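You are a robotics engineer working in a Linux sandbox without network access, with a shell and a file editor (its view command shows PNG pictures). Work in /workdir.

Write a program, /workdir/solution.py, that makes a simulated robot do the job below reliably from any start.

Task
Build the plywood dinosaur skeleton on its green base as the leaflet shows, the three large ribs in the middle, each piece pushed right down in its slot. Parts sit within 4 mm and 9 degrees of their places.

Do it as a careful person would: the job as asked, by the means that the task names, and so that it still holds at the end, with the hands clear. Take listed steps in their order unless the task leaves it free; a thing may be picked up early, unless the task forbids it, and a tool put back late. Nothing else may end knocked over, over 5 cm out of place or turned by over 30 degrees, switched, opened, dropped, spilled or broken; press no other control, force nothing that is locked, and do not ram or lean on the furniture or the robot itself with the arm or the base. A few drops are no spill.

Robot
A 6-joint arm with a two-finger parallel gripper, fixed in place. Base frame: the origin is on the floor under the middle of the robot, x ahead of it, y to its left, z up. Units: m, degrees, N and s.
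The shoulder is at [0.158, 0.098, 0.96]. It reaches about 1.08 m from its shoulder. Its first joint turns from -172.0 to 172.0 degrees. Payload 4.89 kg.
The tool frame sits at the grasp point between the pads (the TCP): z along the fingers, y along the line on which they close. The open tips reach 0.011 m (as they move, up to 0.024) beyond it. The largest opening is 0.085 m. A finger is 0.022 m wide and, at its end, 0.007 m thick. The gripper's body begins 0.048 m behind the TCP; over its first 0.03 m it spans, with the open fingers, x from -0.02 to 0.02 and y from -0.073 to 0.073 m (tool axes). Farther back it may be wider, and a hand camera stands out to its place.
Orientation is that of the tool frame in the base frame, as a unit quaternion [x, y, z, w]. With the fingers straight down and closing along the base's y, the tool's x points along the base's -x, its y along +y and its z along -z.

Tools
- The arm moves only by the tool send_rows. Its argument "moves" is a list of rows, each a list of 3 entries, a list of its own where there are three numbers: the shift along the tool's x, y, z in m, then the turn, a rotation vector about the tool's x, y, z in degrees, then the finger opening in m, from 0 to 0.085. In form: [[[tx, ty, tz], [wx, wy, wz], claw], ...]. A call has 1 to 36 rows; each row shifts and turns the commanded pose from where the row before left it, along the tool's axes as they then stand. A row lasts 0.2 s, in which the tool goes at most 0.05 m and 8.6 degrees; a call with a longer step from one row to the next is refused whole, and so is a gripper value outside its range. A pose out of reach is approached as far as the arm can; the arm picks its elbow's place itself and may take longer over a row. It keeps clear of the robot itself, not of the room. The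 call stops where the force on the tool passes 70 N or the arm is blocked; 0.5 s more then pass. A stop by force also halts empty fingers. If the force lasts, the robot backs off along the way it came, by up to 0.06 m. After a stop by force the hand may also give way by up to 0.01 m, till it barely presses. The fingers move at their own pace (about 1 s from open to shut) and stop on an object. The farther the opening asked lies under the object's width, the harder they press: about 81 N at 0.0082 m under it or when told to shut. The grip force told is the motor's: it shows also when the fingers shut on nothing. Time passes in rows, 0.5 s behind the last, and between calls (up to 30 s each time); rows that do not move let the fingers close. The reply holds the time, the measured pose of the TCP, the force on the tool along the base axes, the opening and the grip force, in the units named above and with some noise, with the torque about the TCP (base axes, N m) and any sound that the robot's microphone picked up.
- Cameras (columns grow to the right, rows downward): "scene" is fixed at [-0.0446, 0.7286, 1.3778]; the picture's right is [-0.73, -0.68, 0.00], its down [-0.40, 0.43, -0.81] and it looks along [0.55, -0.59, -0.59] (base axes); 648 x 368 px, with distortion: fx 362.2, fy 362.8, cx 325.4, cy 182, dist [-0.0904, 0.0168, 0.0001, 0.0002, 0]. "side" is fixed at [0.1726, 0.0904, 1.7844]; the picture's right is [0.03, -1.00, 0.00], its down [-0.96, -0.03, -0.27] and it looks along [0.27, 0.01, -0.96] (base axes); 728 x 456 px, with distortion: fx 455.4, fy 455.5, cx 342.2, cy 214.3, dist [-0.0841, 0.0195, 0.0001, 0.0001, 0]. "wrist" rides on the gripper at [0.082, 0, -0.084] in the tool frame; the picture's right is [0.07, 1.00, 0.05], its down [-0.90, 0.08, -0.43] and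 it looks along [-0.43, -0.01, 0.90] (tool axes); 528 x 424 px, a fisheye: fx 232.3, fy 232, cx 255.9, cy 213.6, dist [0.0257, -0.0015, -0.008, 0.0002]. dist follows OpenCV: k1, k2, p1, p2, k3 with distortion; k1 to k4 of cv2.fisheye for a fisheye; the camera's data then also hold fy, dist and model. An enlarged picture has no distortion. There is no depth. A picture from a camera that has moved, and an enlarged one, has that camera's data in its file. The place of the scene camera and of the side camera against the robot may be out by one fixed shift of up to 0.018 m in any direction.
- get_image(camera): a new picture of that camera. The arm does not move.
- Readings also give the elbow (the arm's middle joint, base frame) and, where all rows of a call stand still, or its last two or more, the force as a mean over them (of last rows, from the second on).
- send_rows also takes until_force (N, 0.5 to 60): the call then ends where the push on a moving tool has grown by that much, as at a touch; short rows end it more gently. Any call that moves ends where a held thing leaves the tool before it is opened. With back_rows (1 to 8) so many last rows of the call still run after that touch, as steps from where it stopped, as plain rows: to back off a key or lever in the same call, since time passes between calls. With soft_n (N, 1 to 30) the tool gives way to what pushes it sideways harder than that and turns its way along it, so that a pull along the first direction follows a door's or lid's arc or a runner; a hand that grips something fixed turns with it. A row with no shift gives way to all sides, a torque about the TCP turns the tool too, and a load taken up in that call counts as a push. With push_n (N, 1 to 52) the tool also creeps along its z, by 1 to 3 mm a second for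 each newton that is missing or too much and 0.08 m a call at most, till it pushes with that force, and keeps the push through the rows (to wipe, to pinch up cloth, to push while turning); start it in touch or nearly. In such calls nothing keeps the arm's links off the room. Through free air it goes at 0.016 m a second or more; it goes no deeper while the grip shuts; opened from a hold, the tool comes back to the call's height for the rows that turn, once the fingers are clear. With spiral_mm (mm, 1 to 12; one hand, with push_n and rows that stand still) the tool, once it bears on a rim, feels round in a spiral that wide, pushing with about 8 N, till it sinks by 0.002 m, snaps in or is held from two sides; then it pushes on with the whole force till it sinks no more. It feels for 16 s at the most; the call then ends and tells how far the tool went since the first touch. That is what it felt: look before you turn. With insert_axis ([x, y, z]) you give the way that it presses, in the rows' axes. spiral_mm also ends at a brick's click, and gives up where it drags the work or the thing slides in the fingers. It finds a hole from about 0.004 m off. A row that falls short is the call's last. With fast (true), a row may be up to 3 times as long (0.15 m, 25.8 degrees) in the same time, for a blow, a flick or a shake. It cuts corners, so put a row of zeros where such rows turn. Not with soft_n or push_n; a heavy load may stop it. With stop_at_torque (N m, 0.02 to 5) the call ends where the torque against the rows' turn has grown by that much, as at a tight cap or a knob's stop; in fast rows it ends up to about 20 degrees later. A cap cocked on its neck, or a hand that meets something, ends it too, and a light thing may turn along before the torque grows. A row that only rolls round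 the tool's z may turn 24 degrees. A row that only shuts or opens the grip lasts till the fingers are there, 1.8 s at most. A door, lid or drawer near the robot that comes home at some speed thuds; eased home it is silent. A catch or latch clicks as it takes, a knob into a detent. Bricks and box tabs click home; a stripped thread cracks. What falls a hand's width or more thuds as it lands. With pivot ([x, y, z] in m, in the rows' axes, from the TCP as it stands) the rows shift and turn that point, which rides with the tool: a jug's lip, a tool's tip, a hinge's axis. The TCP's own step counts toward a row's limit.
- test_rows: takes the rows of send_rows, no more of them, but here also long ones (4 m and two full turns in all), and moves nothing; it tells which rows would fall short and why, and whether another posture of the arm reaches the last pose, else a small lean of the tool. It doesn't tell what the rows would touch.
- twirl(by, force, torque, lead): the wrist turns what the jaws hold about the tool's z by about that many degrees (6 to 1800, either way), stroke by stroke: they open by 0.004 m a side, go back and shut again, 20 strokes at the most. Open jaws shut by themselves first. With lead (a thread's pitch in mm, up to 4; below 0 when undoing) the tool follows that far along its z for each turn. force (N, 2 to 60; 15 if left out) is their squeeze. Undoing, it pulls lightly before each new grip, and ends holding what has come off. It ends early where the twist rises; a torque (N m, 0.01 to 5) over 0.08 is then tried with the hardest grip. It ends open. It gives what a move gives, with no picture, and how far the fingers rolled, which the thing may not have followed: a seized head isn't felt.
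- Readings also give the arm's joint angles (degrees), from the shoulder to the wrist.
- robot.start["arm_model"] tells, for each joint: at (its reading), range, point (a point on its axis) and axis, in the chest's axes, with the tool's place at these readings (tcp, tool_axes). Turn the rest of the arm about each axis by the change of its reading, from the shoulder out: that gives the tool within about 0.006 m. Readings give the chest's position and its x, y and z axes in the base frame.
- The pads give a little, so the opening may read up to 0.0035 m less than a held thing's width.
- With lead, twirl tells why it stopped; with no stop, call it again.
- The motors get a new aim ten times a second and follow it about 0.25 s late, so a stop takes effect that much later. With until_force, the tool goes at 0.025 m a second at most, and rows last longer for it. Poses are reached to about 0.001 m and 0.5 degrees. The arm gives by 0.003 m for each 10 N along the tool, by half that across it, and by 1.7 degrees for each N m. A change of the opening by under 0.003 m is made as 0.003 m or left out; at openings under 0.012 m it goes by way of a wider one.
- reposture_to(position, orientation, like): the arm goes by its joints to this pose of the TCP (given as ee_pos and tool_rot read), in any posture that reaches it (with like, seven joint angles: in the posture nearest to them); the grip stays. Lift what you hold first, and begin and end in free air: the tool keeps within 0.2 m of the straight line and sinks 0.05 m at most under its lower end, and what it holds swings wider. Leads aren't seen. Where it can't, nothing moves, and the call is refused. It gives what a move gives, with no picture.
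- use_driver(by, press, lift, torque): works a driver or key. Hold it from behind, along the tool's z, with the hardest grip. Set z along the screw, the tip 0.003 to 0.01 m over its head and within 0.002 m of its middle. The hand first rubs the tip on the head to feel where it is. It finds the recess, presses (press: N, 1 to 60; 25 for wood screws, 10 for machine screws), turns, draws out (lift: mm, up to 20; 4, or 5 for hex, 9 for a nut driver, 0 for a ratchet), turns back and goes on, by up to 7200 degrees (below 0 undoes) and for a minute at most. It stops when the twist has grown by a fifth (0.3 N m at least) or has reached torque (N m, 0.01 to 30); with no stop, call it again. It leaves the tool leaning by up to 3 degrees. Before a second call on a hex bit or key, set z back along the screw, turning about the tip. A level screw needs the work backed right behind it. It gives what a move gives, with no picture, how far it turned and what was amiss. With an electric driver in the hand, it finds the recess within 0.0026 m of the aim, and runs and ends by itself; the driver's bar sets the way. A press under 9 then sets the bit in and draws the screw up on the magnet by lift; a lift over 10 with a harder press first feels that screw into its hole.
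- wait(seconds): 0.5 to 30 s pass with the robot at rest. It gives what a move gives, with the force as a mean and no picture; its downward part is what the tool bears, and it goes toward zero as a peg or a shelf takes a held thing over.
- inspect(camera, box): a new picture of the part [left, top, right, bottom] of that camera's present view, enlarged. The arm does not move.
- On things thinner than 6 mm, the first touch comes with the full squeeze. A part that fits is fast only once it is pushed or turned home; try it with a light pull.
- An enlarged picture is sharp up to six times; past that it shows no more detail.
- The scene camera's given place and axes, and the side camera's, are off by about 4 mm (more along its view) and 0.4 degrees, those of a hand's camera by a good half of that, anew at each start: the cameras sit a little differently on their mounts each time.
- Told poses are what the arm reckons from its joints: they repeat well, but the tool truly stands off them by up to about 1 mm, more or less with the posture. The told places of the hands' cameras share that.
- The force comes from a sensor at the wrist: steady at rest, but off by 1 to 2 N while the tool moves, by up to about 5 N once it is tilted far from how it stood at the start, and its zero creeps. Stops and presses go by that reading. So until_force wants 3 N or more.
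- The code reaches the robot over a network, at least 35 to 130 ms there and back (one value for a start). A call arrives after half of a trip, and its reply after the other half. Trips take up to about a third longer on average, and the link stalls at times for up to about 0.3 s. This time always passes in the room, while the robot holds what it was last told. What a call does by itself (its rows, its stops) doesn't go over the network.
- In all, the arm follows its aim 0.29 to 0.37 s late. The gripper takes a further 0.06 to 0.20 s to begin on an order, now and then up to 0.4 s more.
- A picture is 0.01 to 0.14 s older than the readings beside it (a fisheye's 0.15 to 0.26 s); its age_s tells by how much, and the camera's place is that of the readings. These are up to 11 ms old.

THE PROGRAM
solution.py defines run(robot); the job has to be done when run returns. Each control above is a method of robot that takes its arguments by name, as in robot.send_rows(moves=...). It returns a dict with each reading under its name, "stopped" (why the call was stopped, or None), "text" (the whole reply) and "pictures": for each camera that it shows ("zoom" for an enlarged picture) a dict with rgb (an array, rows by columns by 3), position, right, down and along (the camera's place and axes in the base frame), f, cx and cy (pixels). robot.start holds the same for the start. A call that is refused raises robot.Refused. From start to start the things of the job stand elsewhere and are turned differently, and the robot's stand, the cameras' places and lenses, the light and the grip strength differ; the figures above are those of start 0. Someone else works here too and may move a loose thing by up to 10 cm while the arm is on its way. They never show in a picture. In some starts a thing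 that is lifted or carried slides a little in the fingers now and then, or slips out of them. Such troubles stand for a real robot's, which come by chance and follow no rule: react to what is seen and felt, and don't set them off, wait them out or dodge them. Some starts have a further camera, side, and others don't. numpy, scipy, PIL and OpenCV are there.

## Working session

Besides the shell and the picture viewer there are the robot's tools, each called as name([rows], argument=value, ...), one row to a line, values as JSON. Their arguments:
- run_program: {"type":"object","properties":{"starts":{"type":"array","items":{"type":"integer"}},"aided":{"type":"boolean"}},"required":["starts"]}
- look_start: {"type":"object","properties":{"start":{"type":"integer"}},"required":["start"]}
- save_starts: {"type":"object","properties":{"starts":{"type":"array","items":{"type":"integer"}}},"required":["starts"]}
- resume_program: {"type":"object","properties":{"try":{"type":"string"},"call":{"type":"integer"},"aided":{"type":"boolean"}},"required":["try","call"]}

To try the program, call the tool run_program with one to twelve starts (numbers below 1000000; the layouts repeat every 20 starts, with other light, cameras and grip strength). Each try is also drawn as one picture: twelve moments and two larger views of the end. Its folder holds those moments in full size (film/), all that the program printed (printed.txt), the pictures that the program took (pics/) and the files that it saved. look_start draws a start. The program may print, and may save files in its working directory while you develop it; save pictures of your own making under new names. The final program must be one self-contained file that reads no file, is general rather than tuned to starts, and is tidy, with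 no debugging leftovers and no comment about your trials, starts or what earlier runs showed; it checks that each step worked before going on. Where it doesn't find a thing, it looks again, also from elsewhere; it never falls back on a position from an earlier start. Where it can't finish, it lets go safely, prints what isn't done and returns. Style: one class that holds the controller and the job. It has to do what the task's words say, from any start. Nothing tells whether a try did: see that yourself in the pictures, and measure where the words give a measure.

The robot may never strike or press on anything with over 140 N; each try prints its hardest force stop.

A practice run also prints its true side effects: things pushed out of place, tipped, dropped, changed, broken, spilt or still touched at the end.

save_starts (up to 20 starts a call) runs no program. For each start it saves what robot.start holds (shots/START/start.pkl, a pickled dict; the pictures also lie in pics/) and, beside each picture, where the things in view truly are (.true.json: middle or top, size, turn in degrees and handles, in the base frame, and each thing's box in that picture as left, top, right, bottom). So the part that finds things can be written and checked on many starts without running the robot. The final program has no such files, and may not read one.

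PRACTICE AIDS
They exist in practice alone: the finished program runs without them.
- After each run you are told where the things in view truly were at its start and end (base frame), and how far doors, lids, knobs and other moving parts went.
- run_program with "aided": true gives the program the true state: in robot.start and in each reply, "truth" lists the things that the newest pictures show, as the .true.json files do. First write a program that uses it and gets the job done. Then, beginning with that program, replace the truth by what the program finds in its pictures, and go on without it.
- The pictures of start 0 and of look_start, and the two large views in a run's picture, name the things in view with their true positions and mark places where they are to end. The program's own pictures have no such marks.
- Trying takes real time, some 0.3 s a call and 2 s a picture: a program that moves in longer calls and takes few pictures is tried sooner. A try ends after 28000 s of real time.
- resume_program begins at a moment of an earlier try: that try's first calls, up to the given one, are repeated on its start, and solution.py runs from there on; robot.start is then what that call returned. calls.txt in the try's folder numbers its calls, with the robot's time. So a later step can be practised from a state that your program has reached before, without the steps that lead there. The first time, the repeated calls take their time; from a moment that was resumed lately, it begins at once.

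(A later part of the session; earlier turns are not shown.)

```bash
cd /workdir && cat src/a_head.py src/b_kit.py src/c_vision.py
```

```text
"""Builds the plywood dinosaur skeleton on its green base, in the leaflet's order.

Every piece of the kit is a flat outline with a thickness. These outlines are fitted to the
edges in the hand camera's pictures: in the holder before a piece is gripped, in the fingers
before it is put in, and in the skeleton afterwards.
"""
from itertools import islice, product
from types import SimpleNamespace

import cv2
import numpy as np
from scipy import fft, ndimage
from scipy.spatial import cKDTree
from scipy.spatial.transform import Rotation

MM = 0.001
DEG = np.pi / 180
UP = np.array([0.0, 0.0, 1.0])
CUBE = np.array(list(product((False, True), repeat=3)))
OPEN = 0.085
APPROACH = 0.035
MOST_LEAN = 57 * DEG

# How far a fit may move a thing: mm along x, y, z, then degrees about them.
ON_TABLE = (2, 2, 0.1, 0.02, 0.02, 1)
IN_HOLDER = (1, 1, 0.2, 1, 1, 1)
IN_SLOT = (0.5, 0.5, 3, 2, 2, 1)

# Where a slot is felt for, in mm along and across the piece from where it is seen.
PROBES = ((0, 0), (0, 0), (0, 1.2), (0, -1.2), (1.5, 0), (-1.5, 0), (0, 2.4), (0, -2.4),
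          (2, 1.2), (2, -1.2), (-2, 1.2), (-2, -1.2), (4, 0), (-4, 0))

# The kit's drawing in mm, as pairs x, z. Its true size is measured by the camera.
# Symmetrical pieces are given by their right half.
HALF_OUTLINES = {
    "small leg frame": """0,77 13,75 21,57.5 22,23.3 15,15.3 15,11 20,11 20,2 21.6,0 32.5,0
        34.2,2.3 34.2,11 40,11 40,15.4 32.3,24.3 38.2,54.7 34.2,83.2 21.2,103.2 12.6,109 5.2,109
        3.25,106 3.25,95""",
    "large leg frame": """0,88.1 21.8,86 30,62.5 30.8,23.3 26.6,15.5 26.6,11 30.8,11 30.8,2.3 32.5,0
        43.5,0 45,2.2 45,11 51,11 51,15.4 45.1,24.2 51,60.5 47,94.2 32,114.1 12,120 5.2,120
        3.25,117 3.25,106""",
    "large rib": """3.25,62 3.25,51 5.2,48 10.7,48 12.9,57.8 24.8,54 30,38.5 30,19.6 24,0 32,0
        40,18.5 40,43.3 28.8,65 7,80 7,94 4,97""",
    "small rib": """3.25,42 3.25,31 5.2,28 10.8,28 12.9,37.5 19.3,33.8 21.1,26.2 21.1,13.6 14.3,0
        23,0 31,12.8 31,29.7 22.4,45 7,60 7,74 4,77""",
    "tail bone": "3.25,14 3.25,3 5.2,0 12,0 13.1,8.1 21,14 21,20 9,26 6,41.1 3.1,44",
    "neck frill": """3.25,14 3.25,3 5.2,0 22,0 36,12 45.7,25 41,34.7 43.7,45.7 35.8,52.7 34.2,63.6
        24.4,66.7 19,76 8.6,74.3 0,80""",
    "horn piece": "9.5,11 9.5,3 11.6,0 17.8,0 20,17.2 24,34.8 22,57 19,57 14,35.2 8,22",
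}
OUTLINES = {
    "skull": """-44,0 44,0 38,17.2 27,27 23.1,46.2 20,46.2 15,31 6.2,34.3 -0.8,45.1 -4,45.4
        -5.75,43 -5.75,36 -12.25,36 -12.25,43 -14,45.8 -36,47 -44,40""",
    "backbone": """-190,4 -188,0 -166,6 -147.5,14 -136.5,14 -124,26 -112.5,26 -100,35 -88,35
        -71.2,45 -69.25,48 -69.25,59 -62.75,59 -62.75,48 -60.8,45 -49.5,49 -38.5,49 -22,50 5.5,49
        16.5,46 27.5,46 38.5,41 49.5,41 60.8,34 62.75,37 62.75,48 69.25,48 69.25,37 71.2,34
        86.5,26 97.5,26 104,20 122,13 172,20 188,32 140,32 140,53 122,53 122,32 104,32 102,52
        97.2,54 95.25,51 95.25,40 88.75,40 88.75,51 86.8,54 71.5,62 60.5,62 49.2,69 47.25,66
        47.25,55 40.75,55 40.75,66 38.8,69 27.2,74 25.25,71 25.25,60 18.75,60 18.75,71 16.8,74
        5.2,77 3.25,74 3.25,63 -3.25,63 -3.25,74 -5.2,77 -16.8,78 -18.75,75 -18.75,64 -25.25,64
        -25.25,75 -27.2,78 -38.8,77 -40.75,74 -40.75,63 -47.25,63 -47.25,74 -49.2,77 -60.5,73
        -71.5,73 -88.8,63 -90.75,60 -90.75,49 -97.25,49 -97.25,60 -99.2,63 -112.8,50 -114.75,47
        -114.75,38 -121.25,38 -121.25,47 -123.2,50 -136.8,38 -138.75,35 -138.75,26 -145.25,26
        -145.25,35 -147.2,38 -168,20""",
}

BASE = (250, 120, 16)
PLY, SKULL_THICKNESS = 6, 18.5

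# How the kit is laid out: boxes of each holder (size, place, tint), then its pieces (kind, place).
HOLDERS = {
    "rib holder": (
        [((200, 230, 16), (0, 0, 0), "black")],
        [("large rib", (-48, 30, 6)), ("large rib", (48, 30, 6)), ("large rib", (0, 90, 6)),
         ("small rib", (-48, -30, 6)), ("small rib", (48, -30, 6)), ("tail bone", (-66, -90, 6)),
         ("tail bone", (0, -90, 6)), ("tail bone", (66, -90, 6))]),
    "leg holder": (
        [((200, 230, 16), (0, 0, 0), "black")],
        [("small leg frame", (0, 30, 6)), ("large leg frame", (0, 90, 6)),
         ("neck frill", (0, -30, 6)), ("horn piece", (62, -90, 6))]),
    "backbone holder": (
        [((180, 56, 8), (0, 0, 0), "wood"), ((6, 36, 75), (66, 0, 8), "wood"),
         ((6, 36, 75), (-66, 0, 8), "wood")],
        [("backbone", (0, 0, 12))]),
    "table": ([], [("skull", (0, 0, 0))]),
}

# The leaflet's steps: the piece, its x and z on the base, and its turn in degrees.
STEPS = (
    ("small leg frame", 66, 5, 90),
    ("large leg frame", -66, 5, 90),
    ("backbone", 0, 52, 0),
    ("large rib", 22, 50, 90),
    ("large rib", 0, 53, 90),
    ("large rib", -22, 54, 90),
    ("small rib", 44, 65, 90),
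    ("small rib", -44, 73, 90),
    ("tail bone", -94, 87, 90),
    ("tail bone", -118, 76, 90),
    ("tail bone", -142, 64, 90),
    ("neck frill", 92, 78, 90),
    ("skull", 149, 84, 0),
    ("horn piece", 140, 109, 90),
)

# For each piece: x, z of the finger tips on it, its width if it is taken by its edges and not
# by its faces, and how far it slides from the first possible touch down into its seat.
GRIPS = {
    "small leg frame": ((0, 83), None, 11),
    "large leg frame": ((0, 94), None, 11),
    "backbone": ((0, 51), None, 28),
    "large rib": ((0, 81.5), 14, 28),
    "small rib": ((0, 61.5), 14, 28),
    "tail bone": ((0, 12.5), 42, 28),
    "neck frill": ((0, 54), None, 28),
    "skull": ((-18, 15), None, 21),
    "horn piece": ((0, 26), 48, 22),
}

# The leaflet's stand seen from its side, in widths of the leaflet.
LEAFLET = ((0, 0), (0.47, 0), (0.31, 0.64))

def frame(position=(0, 0, 0), yaw=0.0):
    """An upright pose, as a 4 x 4 matrix."""
    (x, y, z), cos, sin = position, np.cos(yaw), np.sin(yaw)
    return np.array([[cos, -sin, 0, x], [sin, cos, 0, y], [0, 0, 1, z], [0, 0, 0, 1]])


def nudge(step):
    """The pose for a shift followed by a rotation vector."""
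    pose = np.eye(4)
    pose[:3, :3] = cv2.Rodrigues(np.array(step[3:6], float))[0]
    pose[:3, 3] = step[:3]
    return pose


def shifted(pose, shift):
    return frame(shift) @ pose


def about(point, step):
    """A nudge that turns about the given point."""
    return frame(point) @ nudge(step) @ frame(-np.asarray(point))


def transform(pose, points):
    return np.asarray(points) @ pose[:3, :3].T + pose[:3, 3]


def transform_each(poses, points):
    return points @ poses[:, :3, :3].transpose(0, 2, 1) + poses[:, None, :3, 3]


def nudges(point, steps):
    """A pose for each of many steps, all turning about the given point."""
    poses = np.tile(np.eye(4), (len(steps), 1, 1))
    poses[:, :3, :3] = Rotation.from_rotvec(steps[:, 3:]).as_matrix()
    poses[:, :3, 3] = steps[:, :3] + point - poses[:, :3, :3] @ point
    return poses


def axes_at(position, x, z):
    pose = frame(position)
    pose[:3, :3] = np.array([x, np.cross(z, x), z]).T
    return pose


def inverse(pose):
    return np.linalg.inv(pose)


def yaw_of(pose):
    return np.arctan2(pose[1, 0], pose[0, 0])


def turn_between(first, second):
    """The rotation vector from one pose to another, in the first one's axes."""
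    return Rotation.from_matrix(first[:3, :3].T @ second[:3, :3]).as_rotvec()


def length(vectors):
    return np.linalg.norm(vectors, axis=-1)


def unit(vectors):
    return vectors / np.maximum(length(vectors), 1e-12)[..., None]


def grid(*axes):
    return np.stack(np.meshgrid(*axes, indexing="ij"), -1)


def outline_of(kind):
    text = HALF_OUTLINES.get(kind) or OUTLINES[kind]
    points = np.array([pair.split(",") for pair in text.split()], float)
    if kind in HALF_OUTLINES:
        points = np.vstack([points, points[points[:, 0] > 0][::-1] * [-1, 1]])
    return points


def prism(outline, thickness, pose, tint=None):
    """A body with an anticlockwise outline in its x, z plane and a thickness along its y."""
    count = len(outline)
    corners = np.insert(outline, 1, 0, axis=1)
    following = np.roll(corners, -1, axis=0)
    rims = unit(np.cross([0, 1, 0], following - corners))
    face = np.tile([0.0, 1.0, 0.0], (count, 1))
    half = face * thickness / 2
    body = SimpleNamespace(
        outline=outline, thickness=thickness, pose=pose, tint=tint,
        low=(corners - half).min(0), high=(corners + half).max(0),
        middle=(corners.min(0) + corners.max(0)) / 2,
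        starts=np.vstack([corners + half, corners - half, corners - half]),
        ends=np.vstack([following + half, following - half, corners + half]),
        first_faces=np.vstack([face, -face, np.roll(rims, 1, axis=0)]),
        second_faces=np.vstack([rims, rims, rims]))
    if tint:
        body.skin = skin(body, {"wood": 3, "white": 12}.get(tint, 6) * MM)
    return body


def block(size, pose, tint=None):
    """A box that stands on its origin."""
    x, y, z = size
    return prism(np.array([[-x / 2, 0], [x / 2, 0], [x / 2, z], [-x / 2, z]]), y, pose, tint)


def posed(body, pose):
    return SimpleNamespace(**{**vars(body), "pose": pose})


def inside(outline, points):
    """Which points of the plane lie within an outline."""
    a, b = outline, np.roll(outline, -1, axis=0)
    x, z = points[:, :1], points[:, 1:]
    spans = (a[:, 1] > z) != (b[:, 1] > z)
    slope = (b[:, 0] - a[:, 0]) / np.where(a[:, 1] == b[:, 1], 1, b[:, 1] - a[:, 1])
    return (spans & (x < a[:, 0] + (z - a[:, 1]) * slope)).sum(1) % 2 == 1


def cross2(a, b):
    return a[..., 0] * b[..., 1] - a[..., 1] * b[..., 0]


def blocked(starts, ends, bodies):
    """Which of the straight lines from starts to ends pass through one of the bodies."""
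    hit = np.zeros(len(starts), bool)
    for body in bodies:
        back = inverse(body.pose)
        origin = transform(back, starts)
        way = transform(back, ends) - origin + 1e-12
        low, high = (body.low - origin) / way, (body.high - origin) / way
        enter = np.maximum(np.minimum(low, high).max(1), 0)
        leave = np.minimum(np.maximum(low, high).min(1), 1)
        near = np.flatnonzero((enter < leave) & ~hit)
        if body.outline is None:
            hit[near] = True
        elif len(near):
            first = (origin + way * enter[:, None])[near, ::2]
            span = (way * (leave - enter)[:, None])[near, None, ::2]
            sides = np.roll(body.outline, -1, axis=0) - body.outline
            gap = body.outline - first[:, None]
            divisor = cross2(span, sides) + 1e-30
            s, t = cross2(gap, sides) / divisor, cross2(gap, span) / divisor
            crossing = ((s > 0) & (s < 1) & (t > 0) & (t < 1)).any(1)
            hit[near] = crossing | inside(body.outline, first)
    return hit


def view_of(picture, correction=np.eye(4), screens=(), paper=0.0):
    """A picture with its lens, its pose, the bodies that hide a part of it, and its tints."""
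    pose = np.eye(4)
    axes = np.array([picture["right"], picture["down"], picture["along"]]).T
    pose[:3, :3] = Rotation.from_matrix(axes).as_matrix()
    pose[:3, 3] = picture["position"]
    rgb = cv2.GaussianBlur(np.asarray(picture["rgb"], np.float32), (0, 0), 0.7)
    red, green, blue = np.moveaxis(np.log(rgb + 10), 2, 0)
    light = (red + green + blue) / 3
    warmth = red - 0.35 * green - 0.65 * blue - paper
    return SimpleNamespace(
        rgb=rgb, pose=pose @ correction, screens=list(screens),
        tints={"wood": warmth, "green": green - (red + blue) / 2, "white": light,
               "black": warmth - light},
        focal=np.array([picture["f"], picture.get("fy", picture["f"])]),
        centre=np.array([picture["cx"], picture["cy"]]) - 0.5,
        size=np.array(rgb.shape[1::-1]),
        dist=picture.get("dist"), fisheye=picture.get("model") == "fisheye")


def project(view, points, pose=None):
    """Pixels of points, seen from the view's own pose or from another one."""
    local = transform(inverse(view.pose if pose is None else pose), points)
    flat, depth, k = local[..., :2], local[..., 2:], view.dist
    if view.fisheye:
        radius = length(flat)[..., None] + 1e-12
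        angle = np.minimum(np.arctan2(radius, depth), 1.5)
        flat = flat / radius * angle * np.polyval([k[3], k[2], k[1], k[0], 1], angle ** 2)
    else:
        flat = flat / np.maximum(depth, 1e-3)
        if k is not None:
            square = np.minimum((flat ** 2).sum(-1, keepdims=True), 2)
            flat = flat * np.polyval([k[4], k[1], k[0], 1], square)
    return flat * view.focal + view.centre


def rays_of(view, pixels):
    """The directions in which the view sees these pixels."""
    flat = (np.reshape(pixels, (-1, 1, 2)) - view.centre) / view.focal
    undistort = cv2.fisheye.undistortPoints if view.fisheye else cv2.undistortPoints
    local = np.insert(undistort(flat, np.eye(3), view.dist)[:, 0], 2, 1, axis=1)
    return unit(local) @ view.pose[:3, :3].T


def in_picture(view, pixels, margin=2):
    within = ((pixels > margin) & (pixels < view.size - 1 - margin)).all(-1)
    if view.fisheye:
        within &= length(pixels - view.centre) < 0.48 * view.size[0] - margin
    return within


def sample(image, pixels):
    """The image's values at any array of pixels."""
    flat = np.asarray(pixels, np.float32).reshape(-1, 2)
    padded = np.pad(flat, ((0, 1024 - len(flat) % 1024), (0, 0))).reshape(-1, 1024, 2)
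    values = cv2.remap(image, padded, None, cv2.INTER_LINEAR, borderMode=cv2.BORDER_REPLICATE)
    channels = image.shape[2:]
    return values.reshape(-1, *channels)[:len(flat)].reshape(pixels.shape[:-1] + channels)


def pixels_per_metre(view, body):
    middle = transform(body.pose, body.middle)
    return view.focal[0] / length(middle - view.pose[:3, 3])


def edge_points(view, body, bodies, spacing=5):
    """Points on the edges of a body that the view shows, with outward normals in the picture."""
    eye = view.pose[:3, 3]
    scale = pixels_per_metre(view, body)
    counts = np.maximum(length(body.ends - body.starts) * scale / spacing, 1).astype(int)
    edge = np.repeat(np.arange(len(counts)), counts)
    share = (np.arange(len(edge)) - (np.cumsum(counts) - counts)[edge] + 1) / (counts[edge] + 1)
    along = (body.ends - body.starts)[edge]
    local = body.starts[edge] + share[:, None] * along
    first, second = body.first_faces[edge], body.second_faces[edge]
    sight = unit(transform(inverse(body.pose), eye) - local)
    facing = np.array([(first * sight).sum(1), (second * sight).sum(1)]) > 0
    outer = facing[0] != facing[1]
    keep = outer | (facing[0] & ((first * second).sum(1) < np.cos(14 * DEG)))
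    local, along, outer = local[keep], unit(along[keep]), outer[keep]
    outward = unit(first + second)[keep]
    points = transform(body.pose, local)
    beside = transform(body.pose, local + 0.1 * MM * outward)
    pixels = project(view, points)
    stretch = project(view, transform(body.pose, local + 0.1 * MM * along)) - pixels
    normals = unit(stretch)[:, ::-1] * [1, -1]
    normals *= np.where((normals * (project(view, beside) - pixels)).sum(1) < 0, -1, 1)[:, None]
    seen = in_picture(view, pixels, 4) & (length(stretch) > 0.02 * MM * scale)
    seen[seen] = ~blocked(beside[seen], eye, bodies + view.screens)
    alike = [other for other in bodies if other.tint == body.tint]
    clear = outer & seen
    clear[clear] = ~blocked(beside[clear], 2 * beside[clear] - eye, alike)
    return SimpleNamespace(local=local[seen], pixels=pixels[seen], normals=normals[seen],
                           clear=clear[seen], scale=scale)


def find_edges(image, pixels, normals, reach, least):
    """How far along each normal the image has an edge, and whether it has one at all.

    In an image of one channel, only an edge at which the value falls counts.
    """
    reach = int(np.ceil(reach))
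    steps = np.arange(-reach - 2, reach + 3)
    line = pixels[:, None] + steps[:, None] * normals[:, None]
    across = normals[:, None, ::-1] * [1.3, -1.3]
    profile = sum(sample(image, line + side * across) for side in (-1, 0, 1)) / 3
    slope = profile[:, :-2] - profile[:, 2:]
    if image.ndim == 3:
        slope = length(slope)
    before, here, after = slope[:, :-2], slope[:, 1:-1], slope[:, 2:]
    peaks = (here >= before) & (here > after) & (here > least)
    merit = peaks * np.sqrt(np.abs(here)) * np.exp(-(steps[2:-2] / reach) ** 2)
    best = np.arange(len(pixels)), merit.argmax(1)
    bend = np.minimum(before[best] - 2 * here[best] + after[best], -1e-6)
    found = peaks[best]
    return found * (best[1] - reach + 0.5 * (before[best] - after[best]) / bend), found


def match_edges(view, body, bodies, reach):
    """Pairs points on a body's edges with edges in the picture.

    From afar only the outer edges are used, by the body's colour; close by, all of them.
    """
    edges = edge_points(view, body, bodies)
    pixels, normals = edges.pixels, edges.normals
    span = max(reach * edges.scale, 2)
    if reach > 0.9 * MM:
        offsets, found = find_edges(view.tints[body.tint], pixels, normals, span, 0.07)
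        found &= edges.clear
    else:
        offsets, found = find_edges(view.rgb, pixels, normals, span, 7)
        a, b = cKDTree(pixels).query_pairs(5, output_type="ndarray").T
        gap = np.abs(((pixels[a] - pixels[b]) * normals[a]).sum(1))
        crowded = (np.abs((normals[a] * normals[b]).sum(1)) > 0.9) & (gap > 0.7) & (gap < 3.5)
        found[a[crowded]] = found[b[crowded]] = False
    targets = pixels + offsets[:, None] * normals
    return edges.local[found], targets[found], normals[found], span


def fit(views, bodies, place, spread, others=(), reaches=(4, 2, 1, 0.6, 0.4)):
    """Least squares fit of bodies to the edges in the views.

    place(x) gives the poses of the bodies and of the cameras, spread tells how far from zero
    each x may be, and reaches how far (mm) edges are sought in each round.
    """
    spread = np.asarray(spread, float)
    x = np.zeros(len(spread))
    for reach in reaches:
        poses, cameras = place(x * spread)
        now = [posed(body, pose) for body, pose in zip(bodies, poses)]
        matches = [(i, j, *match_edges(posed(view, cameras[i]), body, now + list(others),
                                       reach * MM))
                   for i, view in enumerate(views) for j, body in enumerate(now)]

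        def misses(x):
            poses, cameras = place(x * spread)
            return np.concatenate([
                ((project(views[i], transform(poses[j], local), cameras[i]) - targets)
                 * normals).sum(1) for i, j, local, targets, normals, _ in matches])

        spans = np.concatenate([np.full(len(match[2]), match[5]) for match in matches])
        miss = misses(x)
        slopes = np.array([(misses(x + 1e-3 * step) - miss) / 1e-3 for step in np.eye(len(x))]).T
        for tighten in (0.7, 0.5, 0.35, 0.25, 0.2, 0.15):
            width = np.maximum(spans * tighten, 0.5)
            weighted = slopes.T / (1 + (miss / width) ** 2) ** 2
            x = x - np.linalg.solve(weighted @ slopes + np.eye(len(x)), weighted @ miss + x)
            miss = misses(x)
    return x * spread


def agreement(views, bodies, others=(), doubt=10):
    """The share of the bodies' outer edges that the views show where the poses put them.

    It tends to a half where there are fewer edge points to check than doubt.
    """
    hits = []
    for view in views:
        for body in bodies:
            edges = edge_points(view, body, [*bodies, *others])
            span = 0.6 * MM * edges.scale + 1
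            offsets, found = find_edges(view.tints[body.tint], edges.pixels, edges.normals,
                                        span, 0.06)
            hits.extend((found & (np.abs(offsets) < span))[edges.clear])
    return (np.sum(hits) + doubt / 2) / (len(hits) + doubt)


def green_patches(view):
    """Green things taken for the base, the likeliest first: the pose that its size suggests."""
    red, green, blue = np.moveaxis(np.log(cv2.GaussianBlur(view.rgb, (0, 0), 1) + 10), 2, 0)
    greenness = np.minimum(green - red - np.median(green - red) + 0.1,
                           green - blue - np.median(green - blue))
    mask = cv2.morphologyEx((greenness > 0.25).astype(np.uint8), cv2.MORPH_OPEN, np.ones((3, 3)))
    labels, count = ndimage.label(mask)
    merits = ndimage.sum(greenness ** 2, labels, np.arange(1, count + 1))
    poses = []
    for index in np.argsort(-merits)[:3]:
        hull = cv2.convexHull(np.argwhere(labels == index + 1)[:, ::-1].astype(np.float32))
        rays = rays_of(view, hull)
        if len(hull) > 3 and rays[:, 2].max() < -0.1:
            (x, y), (a, b), angle = cv2.minAreaRect(np.float32(rays[:, :2] / -rays[:, 2:]))
            drop = np.sqrt(BASE[0] * BASE[1] / (a * b)) * MM
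            poses.append(frame(view.pose[:3, 3] + drop * np.array([x, y, -1]),
                               (angle + 90 * (b > a)) * DEG))
    return poses


def meeting_point(lines):
    """The point nearest to lines that are each given by two points."""
    across = [np.eye(3) - np.outer(unit(b - a), unit(b - a)) for a, b in lines]
    return np.linalg.solve(sum(across), sum(m @ a for m, (a, _) in zip(across, lines)))


def corners_of(body, margin=0.0):
    return transform(body.pose, np.where(CUBE, body.high + margin, body.low - margin))


def lowest(bodies):
    return min(corners_of(body)[:, 2].min() for body in bodies)


def middle_of(body):
    return transform(body.pose, body.middle)


def is_near(body, pose, distance, angle):
    return (length(middle_of(body) - transform(pose, body.middle)) < distance
            and length(turn_between(body.pose, pose)) < angle)


def tip_reach(opening):
    """How far the finger tips stand out beyond the TCP."""
    return np.interp(opening, [0, 0.02, 0.04, 0.06, 0.085], [23.7, 23.4, 21.7, 18.3, 11]) * MM


def boxes_at(pose, spans, margin=0.0):
    """Boxes that are given by their spans in mm along the axes of a pose."""
    return [SimpleNamespace(pose=pose, low=box[:, 0], high=box[:, 1], outline=None)
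            for box in np.array(spans) * MM + [-margin, margin]]


def hand_boxes(tool, opening, margin=0.0):
    """Boxes around the fingers, the gripper and, last, its camera."""
    tip, inner = tip_reach(opening) / MM, opening / 2 / MM
    finger = [((-11, 11), (inner, inner + 7.5), (tip - 38, tip)),
              ((-8, 8), (inner + 7, inner + 14), (tip - 38, tip - 6)),
              ((-14, 14), (inner, inner + 31), (tip - 58, tip - 36)),
              ((-20, 20), (4, min(inner + 62, 73)), (-95, tip - 52))]
    other_finger = [(x, (-y[1], -y[0]), z) for x, y, z in finger]
    body = [((-20, 20), (-40, 40), (-80, -48)), ((-42, 42), (-44, 44), (-310, -76)),
            ((-60, -40), (-25, 25), (-125, -78)), ((42, 110), (-20, 20), (-130, -74))]
    return boxes_at(tool, finger + other_finger + body, margin)
```

```bash
cd /workdir && cat src/d_search.py src/e_grips.py
```

```text
def covered(view, bodies, stride=3):
    """The mask of the pixels behind which one of the bodies lies."""
    pixels = grid(np.arange(1, view.size[1], stride), np.arange(1, view.size[0], stride))[..., ::-1]
    eye = view.pose[:3, 3]
    hit = blocked(eye + 2 * rays_of(view, pixels), eye, bodies).reshape(pixels.shape[:2])
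    return cv2.resize(hit.astype(np.float32), tuple(view.size)) > 0


def paper_tint(views):
    """The warmth of the brightest pixels that are not washed out, which show the leaflet."""
    light, warmth = (np.concatenate([view.tints[tint][view.rgb.max(-1) < 248] for view in views])
                     for tint in ("white", "wood"))
    return np.median(warmth[light > np.percentile(light, 98)])


def likeness(view, tint):
    """From 0 to 1, how much each pixel looks like plywood or like the green base."""
    green = np.clip((view.tints["green"] - 0.2) / 0.1, 0, 1)
    if tint == "green":
        return green
    return np.clip((view.tints["wood"] - 0.03) / 0.12, 0, 1) * (1 - green)


def carve(views, masks, points):
    """For each point, how well the masks of all views that see it agree that it is filled."""
    doubt, count = np.zeros(points.shape[:-1], np.float32), 0
    for view, mask in zip(views, masks):
        pixels = project(view, points)
        values = sample(np.where(covered(view, view.screens), np.nan, mask), pixels)
        seen = in_picture(view, pixels, 6) & ~np.isnan(values)
        doubt += np.where(seen, 1 - values, 0)
        count = count + seen
    return np.exp(-6 * doubt / np.maximum(count, 1)) * (count >= 2)


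def filling(body, pitch):
    """Points that fill a body, in its own axes."""
    axes = [np.linspace(low, high, 2 * max(round((high - low) / pitch), 1) + 1)[1::2]
            for low, high in zip(body.low, body.high)]
    points = grid(*axes).reshape(-1, 3)
    return points[inside(body.outline, points[:, ::2])]


def upright_places(wood, points, bodies, count=4):
    """The upright poses at which a group of bodies best covers a carved grid of points."""
    pitch = length(points[1, 0, 0] - points[0, 0, 0])
    heights = points[0, 0, :, 2]
    filled = np.vstack([transform(body.pose, filling(body, 2 * MM)) for body in bodies])
    level = np.abs(filled[:, 2:] - heights).argmin(1)
    keep = np.abs(filled[:, 2] - heights[level]) <= 1.1 * MM
    filled, level = filled[keep], level[keep]
    contrast = (ndimage.gaussian_filter(wood, (0.7, 0.7, 0))
                - 0.6 * ndimage.gaussian_filter(wood, (5, 5, 0)))
    spectrum = fft.rfft2(contrast, axes=(0, 1))
    heading = np.arctan2(*(points[1, 0, 0] - points[0, 0, 0])[1::-1])
    results = []
    for yaw in np.arange(0, 360, 3) * DEG:
        cells = np.round(transform(frame(yaw=yaw), filled)[:, :2] / pitch).astype(int)
        pattern = np.zeros_like(contrast)
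        np.add.at(pattern, (cells[:, 0], cells[:, 1], level), 1 / len(cells))
        merit = fft.irfft2((spectrum * fft.rfft2(pattern, axes=(0, 1)).conj()).sum(2),
                           wood.shape[:2])
        cell = np.unravel_index(merit.argmax(), merit.shape)
        results.append((merit[cell], frame([*points[cell][0, :2], 0], heading + yaw)))
    poses = []
    for _, pose in sorted(results, key=lambda result: -result[0]):
        if all(length(pose[:3, 3] - other[:3, 3]) > 0.03
               or length(turn_between(pose, other)) > 25 * DEG for other in poses):
            poses.append(pose)
    return poses[:count]


def fit_together(views, bodies, spread, others=(), reaches=(4, 2, 1, 0.6, 0.4)):
    """The rigid motion that brings a group of bodies onto their edges in the views."""
    middle = np.mean([transform(body.pose, body.middle) for body in bodies], axis=0)

    def place(x):
        return [about(middle, x) @ body.pose for body in bodies], [view.pose for view in views]

    spread = np.array(spread) * np.repeat([MM, DEG], 3)
    return about(middle, fit(views, bodies, place, spread, others, reaches))


def find_leaflet(views, site):
    """A wedge for the leaflet, whose foot is the longest pale edge on the table beyond the site."""
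    pitch = 4 * MM
    floor = grid(np.arange(0.04, 0.36, pitch), np.arange(-0.42, 0.42, pitch), [0])[:, :, 0]
    images = [np.dstack([np.log(view.rgb[..., 0] + 10), view.tints["wood"]])
              + np.where(covered(view, view.screens), np.nan, 0)[..., None] for view in views]
    best = (0, None)
    for yaw in np.arange(-36, 37) * DEG:
        pose = site @ frame(yaw=yaw)
        total, count = 0, 1e-6
        for view, image in zip(views, images):
            pixels = project(view, transform(pose, floor))
            values = sample(image, pixels)
            rise = (values[3:] - values[:-3]).min(-1)
            seen = in_picture(view, pixels)[3:] & ~np.isnan(rise)
            total, count = total + np.where(seen, np.clip(rise, 0, 0.16) - 0.09, 0), count + seen
        run = np.cumsum(total / count, axis=1)
        gain = run - np.minimum.accumulate(run, axis=1)
        row, last = np.unravel_index(gain.argmax(), gain.shape)
        first = run[row, :last + 1].argmin()
        if gain[row, last] > best[0]:
            width = (last - first) * pitch
            foot = frame((floor[row + 1, first] + floor[row + 2, last]) / 2)
            best = (gain[row, last], prism(np.array(LEAFLET) * width, width, pose @ foot, "white"))
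    return best[1]


def skin(body, pitch):
    """Points on the surface of a body, in its own axes."""
    sides = np.roll(body.outline, -1, axis=0)
    rim = np.vstack([np.linspace(a, b, int(length(b - a) / pitch) + 1, endpoint=False)
                     for a, b in zip(body.outline, sides)])
    face = np.unique(filling(body, pitch)[:, ::2], axis=0)
    layers = np.linspace(body.low[1], body.high[1], int(body.thickness / pitch) + 2)
    return np.vstack([np.insert(rim, 1, y, axis=1) for y in layers]
                     + [np.insert(face, 1, y, axis=1) for y in layers[[0, -1]]])


def distances(body, points):
    """How far points lie outside a body's bounding box; below zero within it."""
    local = transform(inverse(body.pose), points)
    beyond = np.maximum(body.low - local, local - body.high)
    return length(np.maximum(beyond, 0)) + np.minimum(beyond.max(-1), 0)


def best_upright(views, group, marks, solid, points, others):
    """The best pose of a group as drawn, sought by its marks in a carved grid, and its merit."""
    def placed(bodies, pose):
        return [posed(body, pose @ body.drawn) for body in bodies]

    results = []
    for found in upright_places(solid, points, placed(marks, np.eye(4))):
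        near = sorted(views, key=lambda view: length((view.pose - found)[:2, 3]))[:5]
        for pose in (found, found @ frame(yaw=np.pi)):
            pose = fit_together(near, placed(group, pose), (5, 5, 0.1, 0.01, 0.01, 3), others,
                                (9, 6, 3, 1.5)) @ pose
            merit = agreement(near, placed(group, pose), others, doubt=100)
            results.append((merit, pose))
        if max(merit for merit, _ in results) > 0.8:
            break
    dbg('   upright', group[0].kind, np.array([r[0] for r in results]))
    return max(results, key=lambda result: result[0])


def evidence(view, bodies):
    """For each pixel: 1 for wood that the bodies do not explain, -1 for no wood, else 0."""
    def near(bodies):
        return ndimage.binary_dilation(covered(view, bodies), iterations=2)

    wood = likeness(view, "wood")
    news = (~near([body for body in bodies if body.tint == "wood"])
            * (1 - 0.5 * near([body for body in bodies if body.tint == "white"])))
    return np.float32((wood - 1 + wood * news) * ~near(view.screens))


def stray_wood(views, bodies, centre):
    """Clouds of points, in wood that is none of the bodies, around a point on the table."""
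    span = np.arange(-0.26, 0.26, 4 * MM)
    points = centre + grid(span, span, np.arange(3, 190, 4) * MM)
    masks = [evidence(view, bodies) for view in views]
    solid = carve(views, [cv2.dilate(np.minimum(mask + 1, 1), None) for mask in masks], points) > 0.5
    news = sum(sample(mask, project(view, points[solid])) for view, mask in zip(views, masks))
    paper = [posed(body, shifted(body.pose, 0.02 * UP)) for body in bodies if body.tint == "white"]
    solid[solid] = (news > 0.4 * len(views)) & ~blocked(points[solid], points[solid], bodies + paper)
    labels, count = ndimage.label(ndimage.binary_dilation(solid, iterations=2))
    clouds = [points[solid][labels[solid] == label + 1] for label in range(count)]
    return sorted((cloud for cloud in clouds if len(cloud) > 20),
                  key=lambda cloud: length(cloud - centre).min() / 0.05
                  - np.log(min(len(cloud), 200)))


def best_pose(views, piece, cloud, others):
    """The best pose of a piece that lies in any way within a cloud of points, and its merit."""
    masks = [cv2.GaussianBlur(evidence(view, others), (0, 0), 2) for view in views]
    random = np.random.default_rng(0)
    points = random.permutation(filling(piece, 2 * MM))[:220]
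    middle = points.mean(0)
    levers = np.sqrt(points.var(0).sum() - points.var(0))

    def merits(poses):
        total, world = 0, transform_each(poses, points)
        for view, mask in zip(views, masks):
            facing = np.abs(poses[:, :3, 1] @ unit(cloud.mean(0) - view.pose[:3, 3]))
            pixels = project(view, world)
            total += (sample(mask, pixels) * in_picture(view, pixels)).mean(1) * (facing + 0.35)
        return total

    turns = Rotation.from_quat(random.normal(size=(4000, 4))).as_rotvec()
    places = (random.choice(cloud, len(turns)) + 2 * cloud.mean(0)) / 3
    poses = np.vstack([[piece.pose], nudges(middle, np.hstack([places - middle, turns]))])
    scores = merits(poses)
    for count, rounds, stride in ((1000, 5, 7), (300, 14, 4), (100, 30, 2), (40, 40, 1)):
        order = np.argsort(-scores)[:count]
        poses, scores = poses[order], scores[order]
        for _ in range(rounds):
            steps = random.normal(0, stride * MM, (count, 6)) / [1, 1, 1, *levers]
            trials = poses @ nudges(middle, steps * (random.random((count, 6)) < 0.6))
            trial_scores = merits(trials)
            better = trial_scores > scores
            poses[better], scores[better] = trials[better], trial_scores[better]

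    results, tried = [], []
    for pose in poses[np.argsort(-scores)]:
        world = transform(pose, points)
        if len(tried) < 6 and all(tree.query(world)[0].max() > 6 * MM for tree in tried):
            tried.append(cKDTree(transform(pose, filling(piece, 2 * MM))))
            pose = fit_together(views, [posed(piece, pose)], (5, 5, 5, 8, 8, 8), others,
                                (5, 3, 2, 1, 0.8, 0.5)) @ pose
            results.append((agreement(views, [posed(piece, pose)], others, doubt=60), pose))
    dbg('   poses', piece.kind, scores.max(), np.array([r[0] for r in results]))
    return max(results, key=lambda result: result[0])


def rolled(angle):
    return nudge([0, 0, 0, angle * DEG, 0, 0])


STANDING, LYING = [rolled(0)], [rolled(90), rolled(-90)]


def tipping(piece):
    """Attitudes on the edge that a piece now has lowest, from which it sinks onto a face."""
    x, _, z = piece.pose[2, :3]
    return [rolled(angle) @ nudge([0, 0, 0, 0, np.arctan2(-x, z), 0]) for angle in (45, -45)]


def grip_on(point, across, width, along, pad, flaw=0.0):
    """A grip that puts a point of a piece at pad: so far beside and behind the tips' middle."""
    pose = axes_at(point, np.cross(across, along), along)
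    return SimpleNamespace(pose=pose @ frame([-pad[0], 0, pad[1] - tip_reach(width)]),
                           point=point, width=width, opening=min(width + 9 * MM, OPEN),
                           by_faces=bool(across[1]), flaw=flaw)


def usual_grips(piece, mm):
    """The two grips from above on a piece."""
    (x, z), span, _ = GRIPS[piece.kind]
    across, width = (np.eye(3)[0], span * mm) if span else (np.eye(3)[1], piece.thickness)
    return [grip_on(np.array([x, 0, z + 8]) * mm, side * across, width, -UP, (0, 8 * mm))
            for side in (1, -1)]


def rim_contacts(piece):
    """Where a pad can touch the rim of a piece: points, normals, and how unsure the touch is."""
    corners = np.insert(piece.outline, 1, 0, axis=1)
    following = np.roll(corners, -1, axis=0)
    normals = unit(np.cross([0, 1, 0], following - corners))
    found = []
    for a, b, normal, before in zip(corners, following, normals, np.roll(normals, 1, axis=0)):
        for point in np.linspace(a, b, 2 * int(length(b - a) / (2 * MM)) + 1)[2:-2]:
            found.append((point, normal, 2 * MM / min(length(point - a), length(point - b))))
        bend = np.arctan2(np.cross(normal, before)[1], normal @ before)
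        for angle in np.arange(4 * DEG, bend, 8 * DEG):
            found.append((a, transform(nudge([0, 0, 0, 0, angle, 0]), normal), 1.5 + bend))
    return [np.array(column) for column in zip(*found)]


def pinches(piece):
    """Where two fingers can hold a piece: middle, direction, width, and how unsure the hold is."""
    flat = np.unique(filling(piece, 9 * MM)[:, ::2], axis=0)
    for offset in np.array([[1, 1], [1, -1], [-1, 1], [-1, -1]]) * 2.5 * MM:
        flat = flat[inside(piece.outline, flat + offset)]
    found = [(np.insert(point, 1, 0), np.eye(3)[1], piece.thickness, 0.0) for point in flat]

    points, normals, doubts = rim_contacts(piece)
    a, b = np.triu_indices(len(points), 1)
    chords, across = points[b] - points[a], unit(normals[b] - normals[a])
    widths = (chords * across).sum(1)
    askew = np.arcsin(np.minimum(length(normals[a] + normals[b]) / 2, 1))
    offset = length(np.cross(chords, across)) / (0.6 * MM + 0.03 * np.abs(widths))
    flaws = askew / (3 * DEG) + offset + doubts[a] + doubts[b]
    good = np.flatnonzero((offset < 1) & (askew < 13 * DEG) & (widths > 5 * MM)
                          & (widths < OPEN - 7 * MM))
    taken = np.zeros((0, 2, 3))
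    for i in good[np.argsort(flaws[good])]:
        ends = points[[a[i], b[i]]]
        if (length(taken - ends).max(1) > 4.5 * MM).all():
            taken = np.vstack([taken, [ends]])
            found.append((ends.mean(0), across[i] * [1, 0, 1], widths[i], flaws[i]))
    return found


def other_grips(piece):
    """All grips on a piece, from any side, with their flaws."""
    grips = []
    centre = filling(piece, 3 * MM).mean(0)
    for point, across, width, doubt in pinches(piece):
        first = UP if across[1] else np.eye(3)[1]
        for angle, side in product(np.arange(0, 360, 15 if across[1] else 9) * DEG, (1, -1)):
            along = first * np.cos(angle) + np.cross(across, first) * np.sin(angle)
            leading = np.sign(np.cross(side * across, along) @ first * (along @ first))
            for rank, (x, z) in enumerate(((0, 9), (6, 5), (0, 2.5), (9, 2))):
                flaw = rank + doubt + length(point - centre) / 0.03
                grips.append(grip_on(point, side * across, width, along,
                                     (leading * x * MM, z * MM), flaw))
    return grips


def touches(piece):
    """Ways to set the shut finger tips on top of a piece, the best first."""
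    own = transform(piece.pose, piece.skin)
    _, spaced = np.unique(np.round(own / (7 * MM)), axis=0, return_index=True)
    found = []
    for top in own[spaced][~blocked(own[spaced] + MM * UP, own[spaced] + UP, [piece])]:
        for yaw, lean in product(range(0, 360, 30), (0, 25, 50)):
            tool = (frame(top, yaw * DEG) @ nudge([0, 0, 0, 0, (180 - lean) * DEG, 0])
                    @ frame([-10 * MM * bool(lean), 0, -tip_reach(0)]))
            if not any(in_the_way(own - 2.5 * MM * UP, hand_boxes(tool, 0), UP)):
                found.append(SimpleNamespace(
                    pose=inverse(piece.pose) @ tool, width=0.0, opening=0.0, point=transform(inverse(piece.pose), top),
                    flaw=lean / 25 + length((top - own.mean(0))[:2]) / 0.015))
    return sorted(found, key=lambda touch: touch.flaw)


def in_the_way(points, boxes, *shifts):
    """How many points each of the boxes meets as it goes through a row of shifts."""
    stations = np.cumsum([np.zeros(3), *shifts], axis=0)
    for box in boxes:
        swept = (corners_of(box)[:, None] + stations).reshape(-1, 3)
        near = points
        for axis, (low, high) in enumerate(zip(swept.min(0), swept.max(0))):
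            near = near[(near[:, axis] > low) & (near[:, axis] < high)]
        yield len(near) and np.any([blocked(near - a, near - b, [box])
                                    for a, b in zip(stations, stations[1:])], axis=0).sum()


def can_hold(piece, grip, floor):
    """Whether the hand gets to a grip on a piece without meeting the piece or the floor."""
    tool = piece.pose @ grip.pose
    own, back = transform(piece.pose, piece.skin), -APPROACH * tool[:3, 2]
    if lowest(hand_boxes(tool, grip.width)) < min(floor, own[:, 2].min()) - 0.7 * MM:
        return False
    return not (any(in_the_way(own, hand_boxes(tool, grip.width + 2.5 * MM), back))
                or any(in_the_way(own, hand_boxes(tool, grip.opening, 1.2 * MM), back, UP)))


def centred(in_hand, grip):
    """A piece's pose in the tool's axes once the fingers have drawn it into their middle."""
    pad = transform(in_hand, grip.point)
    turn = np.cross((in_hand @ grip.pose)[:3, 1], [0, 1, 0])
    return about(pad, [0, -pad[1], 0, *turn]) @ in_hand


def pose_between_pads(view, piece, tool, grip):
    """The pose of a held piece after the slide between the pads that best suits its edges."""
    in_hand = inverse(tool) @ piece.pose
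    pad = transform(in_hand, grip.point)
    lever = length(piece.skin - grip.point).max()
    down = unit(UP @ tool[:3, :3] * [-1, 0, -1])
    slides = grid(np.arange(-1.5, 11, 0.5), [-0.6, 0, 0.6], np.arange(-12, 13)).reshape(-1, 3)
    steps = np.hstack([slides[:, :2] @ [down, np.cross(down, [0, 1, 0])],
                       slides[:, 2:] * [0, 0.6 / lever, 0]]) * MM
    poses = nudges(pad, steps) @ in_hand
    edges = edge_points(view, piece, [piece], spacing=3)
    pixels = project(view, transform_each(tool @ poses, edges.local))
    image = np.log(view.rgb + 10)
    rise = sample(image, pixels + 1.2 * edges.normals) - sample(image, pixels - 1.2 * edges.normals)
    telling = (pixels * edges.normals).sum(-1).std(0) > 0.4 * MM * edges.scale
    merit = np.tanh(length(rise) / 0.15)[:, telling].sum(1) / (telling.sum() + 10)
    in_hand = poses[np.argmax(merit - np.abs(slides) @ [0.004, 0.04, 0.008])]

    def place(x):
        return [tool @ about(pad, x) @ in_hand], [view.pose]

    play = 0.1 * DEG if grip.by_faces else 1 * DEG
    spread = (0.3 * MM, 0.3 * MM, 0.5 * MM, play, 0.5 * MM / lever, play)
    return place(fit([view], [piece], place, spread, reaches=(0.9, 0.6, 0.4)))[0][0]
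```

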